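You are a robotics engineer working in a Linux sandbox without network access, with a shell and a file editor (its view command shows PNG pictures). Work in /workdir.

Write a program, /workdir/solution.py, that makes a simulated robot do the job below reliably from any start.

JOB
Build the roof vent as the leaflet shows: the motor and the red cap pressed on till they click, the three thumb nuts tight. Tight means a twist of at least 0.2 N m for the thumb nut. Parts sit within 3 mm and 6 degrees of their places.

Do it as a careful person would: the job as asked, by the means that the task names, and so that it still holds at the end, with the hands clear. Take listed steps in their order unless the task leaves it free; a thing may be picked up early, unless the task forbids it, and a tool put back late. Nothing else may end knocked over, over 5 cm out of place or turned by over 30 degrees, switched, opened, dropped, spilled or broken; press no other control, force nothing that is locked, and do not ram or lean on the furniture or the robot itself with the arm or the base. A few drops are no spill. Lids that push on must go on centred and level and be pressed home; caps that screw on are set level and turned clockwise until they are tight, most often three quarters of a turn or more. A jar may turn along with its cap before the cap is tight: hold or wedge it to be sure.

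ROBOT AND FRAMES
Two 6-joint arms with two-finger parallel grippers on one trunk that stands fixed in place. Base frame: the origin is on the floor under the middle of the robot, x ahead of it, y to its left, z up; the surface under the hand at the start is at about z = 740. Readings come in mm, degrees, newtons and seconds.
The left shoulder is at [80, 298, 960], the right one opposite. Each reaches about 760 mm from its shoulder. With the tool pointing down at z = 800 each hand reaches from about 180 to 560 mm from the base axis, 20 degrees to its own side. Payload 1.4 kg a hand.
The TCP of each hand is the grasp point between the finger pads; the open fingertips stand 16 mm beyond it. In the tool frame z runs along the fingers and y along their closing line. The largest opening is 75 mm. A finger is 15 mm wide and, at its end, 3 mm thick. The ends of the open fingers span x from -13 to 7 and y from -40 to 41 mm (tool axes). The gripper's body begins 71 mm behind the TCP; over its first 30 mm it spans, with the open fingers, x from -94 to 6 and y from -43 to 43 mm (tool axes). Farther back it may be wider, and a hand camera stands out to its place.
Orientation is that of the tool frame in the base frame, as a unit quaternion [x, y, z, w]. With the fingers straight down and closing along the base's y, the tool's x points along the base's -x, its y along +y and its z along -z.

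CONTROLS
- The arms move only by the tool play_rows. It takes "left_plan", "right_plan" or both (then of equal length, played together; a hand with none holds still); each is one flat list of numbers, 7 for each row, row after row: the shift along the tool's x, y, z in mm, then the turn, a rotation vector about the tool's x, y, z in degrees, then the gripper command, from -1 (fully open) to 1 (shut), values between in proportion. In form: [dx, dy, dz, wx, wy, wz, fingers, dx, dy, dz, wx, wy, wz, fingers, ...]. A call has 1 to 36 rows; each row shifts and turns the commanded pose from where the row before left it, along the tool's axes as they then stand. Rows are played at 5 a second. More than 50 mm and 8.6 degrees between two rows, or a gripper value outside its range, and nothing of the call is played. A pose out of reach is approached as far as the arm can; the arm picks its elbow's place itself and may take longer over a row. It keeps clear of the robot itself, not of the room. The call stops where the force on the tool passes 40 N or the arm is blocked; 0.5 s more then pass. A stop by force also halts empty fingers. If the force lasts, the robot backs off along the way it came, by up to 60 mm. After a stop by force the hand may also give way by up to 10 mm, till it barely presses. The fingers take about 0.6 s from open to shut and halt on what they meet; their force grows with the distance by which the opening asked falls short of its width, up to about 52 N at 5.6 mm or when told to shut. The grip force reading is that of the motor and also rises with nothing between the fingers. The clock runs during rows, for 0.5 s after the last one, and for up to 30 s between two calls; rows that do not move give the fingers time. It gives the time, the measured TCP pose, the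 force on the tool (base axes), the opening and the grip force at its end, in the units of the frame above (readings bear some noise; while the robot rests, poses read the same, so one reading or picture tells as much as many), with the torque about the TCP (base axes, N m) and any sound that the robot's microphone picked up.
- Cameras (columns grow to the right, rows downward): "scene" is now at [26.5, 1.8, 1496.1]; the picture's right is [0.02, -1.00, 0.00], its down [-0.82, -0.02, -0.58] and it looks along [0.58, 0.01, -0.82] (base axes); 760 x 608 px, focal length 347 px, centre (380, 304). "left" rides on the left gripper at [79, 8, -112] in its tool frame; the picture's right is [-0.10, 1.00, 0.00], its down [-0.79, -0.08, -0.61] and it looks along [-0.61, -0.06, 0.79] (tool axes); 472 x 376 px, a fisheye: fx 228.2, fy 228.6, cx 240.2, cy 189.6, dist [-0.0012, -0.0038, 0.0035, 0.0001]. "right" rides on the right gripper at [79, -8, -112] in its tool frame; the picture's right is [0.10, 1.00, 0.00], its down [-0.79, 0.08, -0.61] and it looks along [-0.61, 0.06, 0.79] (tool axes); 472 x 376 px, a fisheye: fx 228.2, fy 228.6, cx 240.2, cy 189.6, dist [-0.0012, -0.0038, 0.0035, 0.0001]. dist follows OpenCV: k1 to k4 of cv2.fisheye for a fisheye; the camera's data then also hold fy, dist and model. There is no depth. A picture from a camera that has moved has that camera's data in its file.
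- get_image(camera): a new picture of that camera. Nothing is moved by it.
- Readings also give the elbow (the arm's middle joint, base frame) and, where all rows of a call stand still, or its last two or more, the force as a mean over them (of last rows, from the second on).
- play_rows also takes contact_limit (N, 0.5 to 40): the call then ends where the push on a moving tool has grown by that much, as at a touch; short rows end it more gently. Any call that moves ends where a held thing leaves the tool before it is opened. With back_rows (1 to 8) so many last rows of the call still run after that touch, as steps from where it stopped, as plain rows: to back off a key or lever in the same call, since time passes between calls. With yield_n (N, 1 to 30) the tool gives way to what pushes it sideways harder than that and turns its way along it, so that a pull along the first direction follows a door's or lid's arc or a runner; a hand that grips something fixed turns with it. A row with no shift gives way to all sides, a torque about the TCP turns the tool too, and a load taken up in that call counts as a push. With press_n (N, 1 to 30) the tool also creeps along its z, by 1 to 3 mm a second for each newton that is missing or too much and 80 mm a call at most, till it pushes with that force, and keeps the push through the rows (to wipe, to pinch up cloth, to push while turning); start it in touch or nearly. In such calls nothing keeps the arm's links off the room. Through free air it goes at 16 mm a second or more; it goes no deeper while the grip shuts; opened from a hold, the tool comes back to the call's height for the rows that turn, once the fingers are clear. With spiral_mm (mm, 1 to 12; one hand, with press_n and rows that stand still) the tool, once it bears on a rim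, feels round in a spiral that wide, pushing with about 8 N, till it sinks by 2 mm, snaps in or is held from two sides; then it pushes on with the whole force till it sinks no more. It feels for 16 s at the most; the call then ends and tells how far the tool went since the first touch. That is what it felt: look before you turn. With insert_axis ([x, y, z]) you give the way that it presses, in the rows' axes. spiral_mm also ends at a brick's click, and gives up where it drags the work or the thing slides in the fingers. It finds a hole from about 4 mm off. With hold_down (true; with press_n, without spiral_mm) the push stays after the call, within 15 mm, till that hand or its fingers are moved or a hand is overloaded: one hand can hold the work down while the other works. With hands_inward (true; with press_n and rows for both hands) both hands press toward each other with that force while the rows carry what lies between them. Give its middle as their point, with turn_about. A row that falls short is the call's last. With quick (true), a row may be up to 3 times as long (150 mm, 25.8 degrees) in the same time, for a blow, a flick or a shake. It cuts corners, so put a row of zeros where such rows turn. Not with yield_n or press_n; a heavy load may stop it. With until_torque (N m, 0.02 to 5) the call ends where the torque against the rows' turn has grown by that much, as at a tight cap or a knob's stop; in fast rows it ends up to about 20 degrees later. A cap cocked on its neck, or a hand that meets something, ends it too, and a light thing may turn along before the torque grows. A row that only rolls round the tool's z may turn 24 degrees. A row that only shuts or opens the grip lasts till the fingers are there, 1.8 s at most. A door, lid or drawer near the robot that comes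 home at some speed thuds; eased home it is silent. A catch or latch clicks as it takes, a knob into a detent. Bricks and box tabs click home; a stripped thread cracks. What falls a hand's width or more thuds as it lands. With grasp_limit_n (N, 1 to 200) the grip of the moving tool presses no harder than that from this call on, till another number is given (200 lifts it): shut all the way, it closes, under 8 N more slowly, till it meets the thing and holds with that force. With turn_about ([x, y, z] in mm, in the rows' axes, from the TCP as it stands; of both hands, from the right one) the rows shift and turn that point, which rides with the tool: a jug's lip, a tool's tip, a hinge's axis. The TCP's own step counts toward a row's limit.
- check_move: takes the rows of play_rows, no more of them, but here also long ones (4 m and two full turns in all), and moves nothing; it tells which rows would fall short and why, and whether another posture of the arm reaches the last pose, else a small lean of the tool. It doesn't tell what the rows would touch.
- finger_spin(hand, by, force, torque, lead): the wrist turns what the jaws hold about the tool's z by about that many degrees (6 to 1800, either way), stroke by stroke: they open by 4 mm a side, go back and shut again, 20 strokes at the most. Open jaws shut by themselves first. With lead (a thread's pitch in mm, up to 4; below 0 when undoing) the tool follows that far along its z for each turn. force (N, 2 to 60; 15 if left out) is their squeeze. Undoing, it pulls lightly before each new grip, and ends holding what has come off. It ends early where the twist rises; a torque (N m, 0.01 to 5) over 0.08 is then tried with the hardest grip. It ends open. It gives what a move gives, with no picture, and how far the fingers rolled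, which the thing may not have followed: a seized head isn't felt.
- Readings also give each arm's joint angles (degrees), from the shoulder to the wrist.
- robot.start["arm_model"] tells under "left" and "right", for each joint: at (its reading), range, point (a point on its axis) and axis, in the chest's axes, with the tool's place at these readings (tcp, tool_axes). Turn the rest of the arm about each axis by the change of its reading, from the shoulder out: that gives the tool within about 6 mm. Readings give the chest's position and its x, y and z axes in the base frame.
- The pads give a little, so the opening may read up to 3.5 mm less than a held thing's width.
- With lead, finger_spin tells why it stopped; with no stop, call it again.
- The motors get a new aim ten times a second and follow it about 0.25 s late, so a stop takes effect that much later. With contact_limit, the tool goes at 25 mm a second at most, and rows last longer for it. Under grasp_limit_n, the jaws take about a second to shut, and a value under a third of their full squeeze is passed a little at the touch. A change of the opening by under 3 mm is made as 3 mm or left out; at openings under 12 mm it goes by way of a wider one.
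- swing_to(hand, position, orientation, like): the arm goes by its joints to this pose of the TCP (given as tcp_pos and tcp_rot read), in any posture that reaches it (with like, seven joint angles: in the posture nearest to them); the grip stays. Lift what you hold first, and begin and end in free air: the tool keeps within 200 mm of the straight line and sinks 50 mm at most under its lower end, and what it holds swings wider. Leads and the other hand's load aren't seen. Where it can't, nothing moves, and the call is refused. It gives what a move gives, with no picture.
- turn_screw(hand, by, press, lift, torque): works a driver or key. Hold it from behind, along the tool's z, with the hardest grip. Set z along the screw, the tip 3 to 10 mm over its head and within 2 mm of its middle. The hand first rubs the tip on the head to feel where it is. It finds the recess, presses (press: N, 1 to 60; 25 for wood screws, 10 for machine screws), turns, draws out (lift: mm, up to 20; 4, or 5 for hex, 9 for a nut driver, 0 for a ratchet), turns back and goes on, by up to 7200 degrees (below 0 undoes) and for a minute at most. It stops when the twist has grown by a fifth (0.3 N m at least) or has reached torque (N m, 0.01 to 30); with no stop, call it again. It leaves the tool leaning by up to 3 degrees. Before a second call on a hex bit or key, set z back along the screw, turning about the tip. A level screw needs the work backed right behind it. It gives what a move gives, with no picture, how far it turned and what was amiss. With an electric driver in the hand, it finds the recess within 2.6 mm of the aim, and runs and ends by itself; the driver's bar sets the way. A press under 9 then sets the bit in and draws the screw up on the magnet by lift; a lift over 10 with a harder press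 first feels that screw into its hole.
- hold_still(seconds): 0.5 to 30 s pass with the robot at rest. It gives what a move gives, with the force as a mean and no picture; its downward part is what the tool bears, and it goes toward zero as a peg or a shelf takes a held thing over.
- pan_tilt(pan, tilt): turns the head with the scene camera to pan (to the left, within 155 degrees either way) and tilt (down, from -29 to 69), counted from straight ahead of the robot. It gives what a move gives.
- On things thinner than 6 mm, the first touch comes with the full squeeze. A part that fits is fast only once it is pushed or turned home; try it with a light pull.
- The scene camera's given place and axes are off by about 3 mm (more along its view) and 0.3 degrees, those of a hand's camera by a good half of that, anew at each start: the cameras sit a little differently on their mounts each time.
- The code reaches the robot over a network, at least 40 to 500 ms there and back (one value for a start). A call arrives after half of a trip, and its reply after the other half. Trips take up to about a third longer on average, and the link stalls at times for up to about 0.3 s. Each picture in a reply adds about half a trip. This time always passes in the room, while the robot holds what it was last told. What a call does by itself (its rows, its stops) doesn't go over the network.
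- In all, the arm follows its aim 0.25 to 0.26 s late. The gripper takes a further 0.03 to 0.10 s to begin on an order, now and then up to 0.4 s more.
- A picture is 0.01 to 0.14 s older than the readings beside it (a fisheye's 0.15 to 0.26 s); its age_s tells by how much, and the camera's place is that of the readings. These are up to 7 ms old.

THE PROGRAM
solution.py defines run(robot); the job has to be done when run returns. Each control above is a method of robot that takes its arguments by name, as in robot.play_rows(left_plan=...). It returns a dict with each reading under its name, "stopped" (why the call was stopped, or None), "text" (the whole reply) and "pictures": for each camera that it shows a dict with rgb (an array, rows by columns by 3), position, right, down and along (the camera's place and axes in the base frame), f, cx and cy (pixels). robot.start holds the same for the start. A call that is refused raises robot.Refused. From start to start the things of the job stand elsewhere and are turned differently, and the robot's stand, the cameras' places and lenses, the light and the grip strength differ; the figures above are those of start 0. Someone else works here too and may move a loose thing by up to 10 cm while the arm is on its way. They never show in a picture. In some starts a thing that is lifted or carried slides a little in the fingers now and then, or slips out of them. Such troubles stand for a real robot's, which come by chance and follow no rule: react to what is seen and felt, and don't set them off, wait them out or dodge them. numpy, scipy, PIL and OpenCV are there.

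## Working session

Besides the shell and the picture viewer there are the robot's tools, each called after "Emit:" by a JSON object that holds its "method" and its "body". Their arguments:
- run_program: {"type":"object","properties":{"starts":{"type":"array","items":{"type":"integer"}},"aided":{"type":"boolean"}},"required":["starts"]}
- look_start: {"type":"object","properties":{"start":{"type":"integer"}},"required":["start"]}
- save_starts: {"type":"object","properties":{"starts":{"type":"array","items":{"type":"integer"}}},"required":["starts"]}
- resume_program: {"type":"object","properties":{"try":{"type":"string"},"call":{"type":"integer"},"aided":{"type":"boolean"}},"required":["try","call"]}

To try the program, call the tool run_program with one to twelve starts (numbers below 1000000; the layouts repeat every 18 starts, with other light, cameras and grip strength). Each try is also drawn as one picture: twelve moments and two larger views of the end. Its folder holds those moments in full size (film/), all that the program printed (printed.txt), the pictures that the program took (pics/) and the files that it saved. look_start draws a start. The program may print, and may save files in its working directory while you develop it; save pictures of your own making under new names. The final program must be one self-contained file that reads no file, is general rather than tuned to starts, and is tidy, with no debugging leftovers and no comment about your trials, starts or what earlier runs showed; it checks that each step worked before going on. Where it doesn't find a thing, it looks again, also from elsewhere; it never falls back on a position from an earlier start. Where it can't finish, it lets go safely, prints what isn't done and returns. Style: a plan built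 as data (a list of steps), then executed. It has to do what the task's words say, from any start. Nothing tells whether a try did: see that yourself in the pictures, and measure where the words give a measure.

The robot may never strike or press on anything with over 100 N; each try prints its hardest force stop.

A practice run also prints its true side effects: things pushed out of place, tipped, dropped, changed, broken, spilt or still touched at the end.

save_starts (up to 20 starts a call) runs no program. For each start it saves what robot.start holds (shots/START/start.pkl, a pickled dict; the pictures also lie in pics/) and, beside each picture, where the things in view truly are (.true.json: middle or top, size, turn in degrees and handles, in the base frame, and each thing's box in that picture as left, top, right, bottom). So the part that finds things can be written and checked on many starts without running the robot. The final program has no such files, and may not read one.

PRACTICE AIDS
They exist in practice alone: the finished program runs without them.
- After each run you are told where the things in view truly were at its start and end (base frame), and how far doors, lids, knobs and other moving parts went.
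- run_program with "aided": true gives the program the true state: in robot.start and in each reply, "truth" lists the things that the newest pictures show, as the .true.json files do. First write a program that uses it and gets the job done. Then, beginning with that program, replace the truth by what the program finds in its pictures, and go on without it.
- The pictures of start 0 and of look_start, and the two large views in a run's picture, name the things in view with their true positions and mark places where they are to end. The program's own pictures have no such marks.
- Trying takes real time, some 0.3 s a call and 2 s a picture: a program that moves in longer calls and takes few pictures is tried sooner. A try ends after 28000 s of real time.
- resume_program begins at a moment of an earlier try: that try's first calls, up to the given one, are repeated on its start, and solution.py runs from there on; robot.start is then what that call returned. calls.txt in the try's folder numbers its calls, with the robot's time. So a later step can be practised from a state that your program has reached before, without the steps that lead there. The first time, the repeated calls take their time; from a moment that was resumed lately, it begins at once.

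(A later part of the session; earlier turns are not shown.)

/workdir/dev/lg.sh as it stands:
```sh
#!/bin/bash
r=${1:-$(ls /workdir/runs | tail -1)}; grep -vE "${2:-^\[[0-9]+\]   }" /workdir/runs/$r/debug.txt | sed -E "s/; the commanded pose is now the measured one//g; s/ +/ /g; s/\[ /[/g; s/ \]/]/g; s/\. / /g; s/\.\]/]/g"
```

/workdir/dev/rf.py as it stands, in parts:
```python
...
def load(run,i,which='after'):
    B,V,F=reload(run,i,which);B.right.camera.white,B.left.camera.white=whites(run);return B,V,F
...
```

```bash
cd /workdir && dev/lg.sh 028_start127 'XXXX' | awk '/^\[288\]/{p=1} /^\[305\]/{p=0} p' | cut -c1-200; python - <<'E'
import pickle,numpy as np
np.set_printoptions(precision=1,suppress=True,linewidth=170)
L=pickle.load(open('/workdir/runs/028_start127/calls.pkl','rb'))
for n,name,k,r in L:
    if 286<=n<=313 and 'left_tcp_pos' in r:
        print(n,name,np.array(r['left_joint angles']),r['left_tcp_pos'],r['left_contact_force'], {a:(b if 'plan' not in a else len(b)//7) for a,b in k.items()})
E
```

```text
[288] move l to [654 -2 898] err [-0.5 0.5 -4.7] eq [-0 0.9 -1.2 1.1 -0.1 0] F [-1 2 -1] gap 25.2
[289] move r to [528 -121 944] err [1.8 -0.1 1.2] eq [-0 0.2 -0.5 0.2 0.1 -0.1] F [3 0 1] gap 75.0
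[291] M68 l[0.9 1 -0.5][0.2 -0.2 0.1] r[0.4 -0.7 0.4][-0.1 -0.1 -0.1] nut 0[-0.6 -0.1 0.3][-0 -0 0] 0.81/43 vent 0.97/173 g1
[291] sight foot [0.6 1 132.4] ax [0.01 -0.01] F [-1 0 -2] gap 25.2 TRUE [656 1 141] y-96 t1 f133
[291] present foot [0.6 1 132.4] ax [0.01 -0.01] F [-1 0 -2] gap 25.2 
[292] pulse [0 1.03 0 -0.51 -0.3 0.16] [0.02 2.12 -0.9 -0.1 -0.2 0.32]
[293] pulse [0 -0.65 0 0.28 0 -0.09] [-0.03 0.32 -2.9 2.17 0 -0.23]
[294] pulse [0 0 0.51 0 0 0.28] [0.02 0.57 -2.4 1.81 -0.01 0.14]
[295] pulse [0 0.6 0.4 0 0 0] [0.04 1.99 -1.02 0.69 0.02 -0.01]
[296] pulse [0 -0.71 0 0.31 0 -0.3] [-0.01 0.82 -4.59 3.06 -0.02 -0.42]
[297] pulse [0 0.28 0.61 0 0 0] [-0.15 1.81 -0.87 0.77 -0.01 0.02]
[298] pulse [0 -0.84 0 0.24 -0.45 0.21] [-0.01 0.85 -3.99 2.45 -0.37 0.09]
[299] pulse [0 0 0.42 0 0 0.29] [0.01 2.12 -4.39 3.31 -0.01 0.29]
[299] trim False 8 [-1 0.4 0.9] [1.7 4 -0.2]
[301] M69 l[-0.4 -1.1 -0.7][-0 0 -0.1] r[-0.1 0.1 0.1][-0 0 0] nut 0[-0.3 -0.1 0.7][0 -0 -0] 0.70/43 vent 0.96/179 g2
[301] sight foot [-0.4 -1.2 121.8] ax [0.07 -0.03] F [-1 1 0] gap 25.2 TRUE [656 -1 132] y-96 t1 f124
[302] !! play_rows None ['left hand out of reach, approached as far as the arm can: row 1 (row 1: the arm is stretched; short by 6.0 mm and 2.0 degrees)']
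[302] RECOVER nut 0 Trouble('the left arm was stopped (out of reach)') ['carry_out', 'install', 'enter', 'align', 'trim', 'pulse', 'play']
[302] SNAP rec302 t 566.3
[304] move l to [653 -1 899] err [0.3 -0.2 -22.1] eq [-0 1.4 1.8 -2.5 -0.1 0] F [1 -1 -2] gap 25.2
286 play_rows [ 17.4  26.3   0.  137.8 -34.8  87.9  -0.9] [459.0, 169.0, 791.1] [0.7, 0.7, -0.1] {'left_plan': 7}
287 play_rows [ 17.5  26.3   0.  137.8 -34.8  87.9  -0.9] [458.9, 168.7, 791.0] [0.5, -0.4, -1.0] {'right_plan': 22}
288 play_rows [26.8 63.7  0.  39.8 26.5 92.7  2.9] [656.0, 5.6, 890.6] [-1.4, 2.1, -1.4] {'left_plan': 20}
289 play_rows [26.8 63.6  0.  39.8 26.5 92.7  2.9] [655.9, 5.2, 891.0] [-0.7, 0.3, -1.5] {'right_plan': 19}
292 play_rows [26.8 65.7  0.  38.9 26.4 92.5  3.2] [655.9, 4.0, 873.8] [-4.4, 2.4, -5.6] {'left_plan': 2, 'quick': True}
293 play_rows [26.8 66.   0.  36.  28.6 92.5  3. ] [657.8, 3.6, 884.9] [-6.1, 3.9, -0.4] {'left_plan': 2, 'quick': True}
294 play_rows [26.8 66.6  0.  33.6 30.4 92.5  3.1] [658.3, 2.9, 890.6] [-5.1, 2.3, 0.1] {'left_plan': 2, 'quick': True}
295 play_rows [26.9 68.6  0.  32.6 31.1 92.5  3.1] [656.5, 3.4, 873.5] [-4.4, 1.5, -5.4] {'left_plan': 2, 'quick': True}
296 play_rows [26.8 69.5  0.  28.  34.1 92.5  2.7] [658.8, 2.7, 888.4] [-5.2, 2.6, -1.5] {'left_plan': 2, 'quick': True}
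297 play_rows [26.7 71.2  0.  27.1 34.9 92.5  2.7] [657.3, 5.4, 872.0] [-3.6, 1.9, -4.2] {'left_plan': 2, 'quick': True}
298 play_rows [26.7 72.1  0.  23.1 37.3 92.1  2.8] [658.5, 3.6, 883.8] [-2.1, 1.5, -0.7] {'left_plan': 2, 'quick': True}
299 play_rows [26.7 74.2  0.  18.7 40.6 92.1  3.1] [656.2, 4.3, 881.7] [-0.8, 1.1, 0.0] {'left_plan': 2, 'quick': True}
302 play_rows [26.7 74.2  0.  18.7 40.7 92.1  3.1] [656.1, 4.3, 881.8] [0.9, -0.5, -0.1] {'left_plan': 2, 'quick': True}
303 swing_to [26.7 74.2  0.  18.8 40.7 92.1  3.1] [655.9, 4.3, 881.3] [-0.4, -1.2, -0.1] {'hand': 'left', 'position': [656.1, 4.3, 881.8], 'orientation': [0.181, 0.901, -0.085, 0.385], 'like': [26.7, 74.2, 0.0, 18.7, 40.7, 92.1, 3.1]}
304 play_rows [26.7 63.6  0.  43.9 22.5 92.5  3.1] [655.6, 5.8, 873.8] [0.8, -1.1, -1.8] {'left_plan': 9}
305 play_rows [26.7 63.6  0.  43.8 22.5 92.5  3.1] [655.5, 5.5, 874.0] [-0.2, -0.3, -1.9] {'right_plan': 4}
308 play_rows [26.7 61.7  0.  44.2 22.6 92.5  3.4] [656.0, 5.0, 891.8] [2.0, -1.9, 0.2] {'left_plan': 2, 'quick': True}
309 play_rows [26.8 62.1  0.  45.  22.7 92.5  3.6] [652.9, 5.9, 882.2] [0.6, -0.7, 0.0] {'left_plan': 2, 'quick': True}
310 play_rows [26.7 62.2  0.  44.9 21.4 92.4  3.2] [657.1, 4.5, 884.8] [-1.1, -0.2, -0.9] {'left_plan': 2, 'quick': True}
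311 play_rows [26.7 62.5  0.  44.7 21.8 92.5  3.3] [656.3, 5.3, 882.0] [-4.0, 2.4, -0.8] {'left_plan': 2, 'quick': True}
```

```bash
cd /workdir && grep -h "out of reach" runs/028_*/debug.txt runs/025_*/debug.txt runs/024_*/debug.txt | grep '!!' | cut -c1-260; grep -c "out of reach" runs/028_*/debug.txt runs/025_*/debug.txt | grep -v ':0'
```

```text
[302] !! play_rows None ['left hand out of reach, approached as far as the arm can: row 1 (row 1: the arm is stretched; short by 6.0 mm and 2.0 degrees)']
[280] !! play_rows None ['left hand out of reach, approached as far as the arm can: row 1 (row 1: the arm is stretched; short by 47.0 mm and 6.0 degrees)']
[395] !! play_rows None ["right hand out of reach, approached as far as the arm can: row 1 (row 1: the arm can't take that pose from this posture; short by 8.0 mm and 2.0 degrees)"]
[354] !! play_rows None ['right hand out of reach, approached as far as the arm can: row 1 (row 1: the arm is stretched; short by 10.0 mm and 2.0 degrees)']
runs/028_start127/debug.txt:2
runs/028_start131/debug.txt:2
runs/025_start116/debug.txt:2
runs/025_start121/debug.txt:2
```

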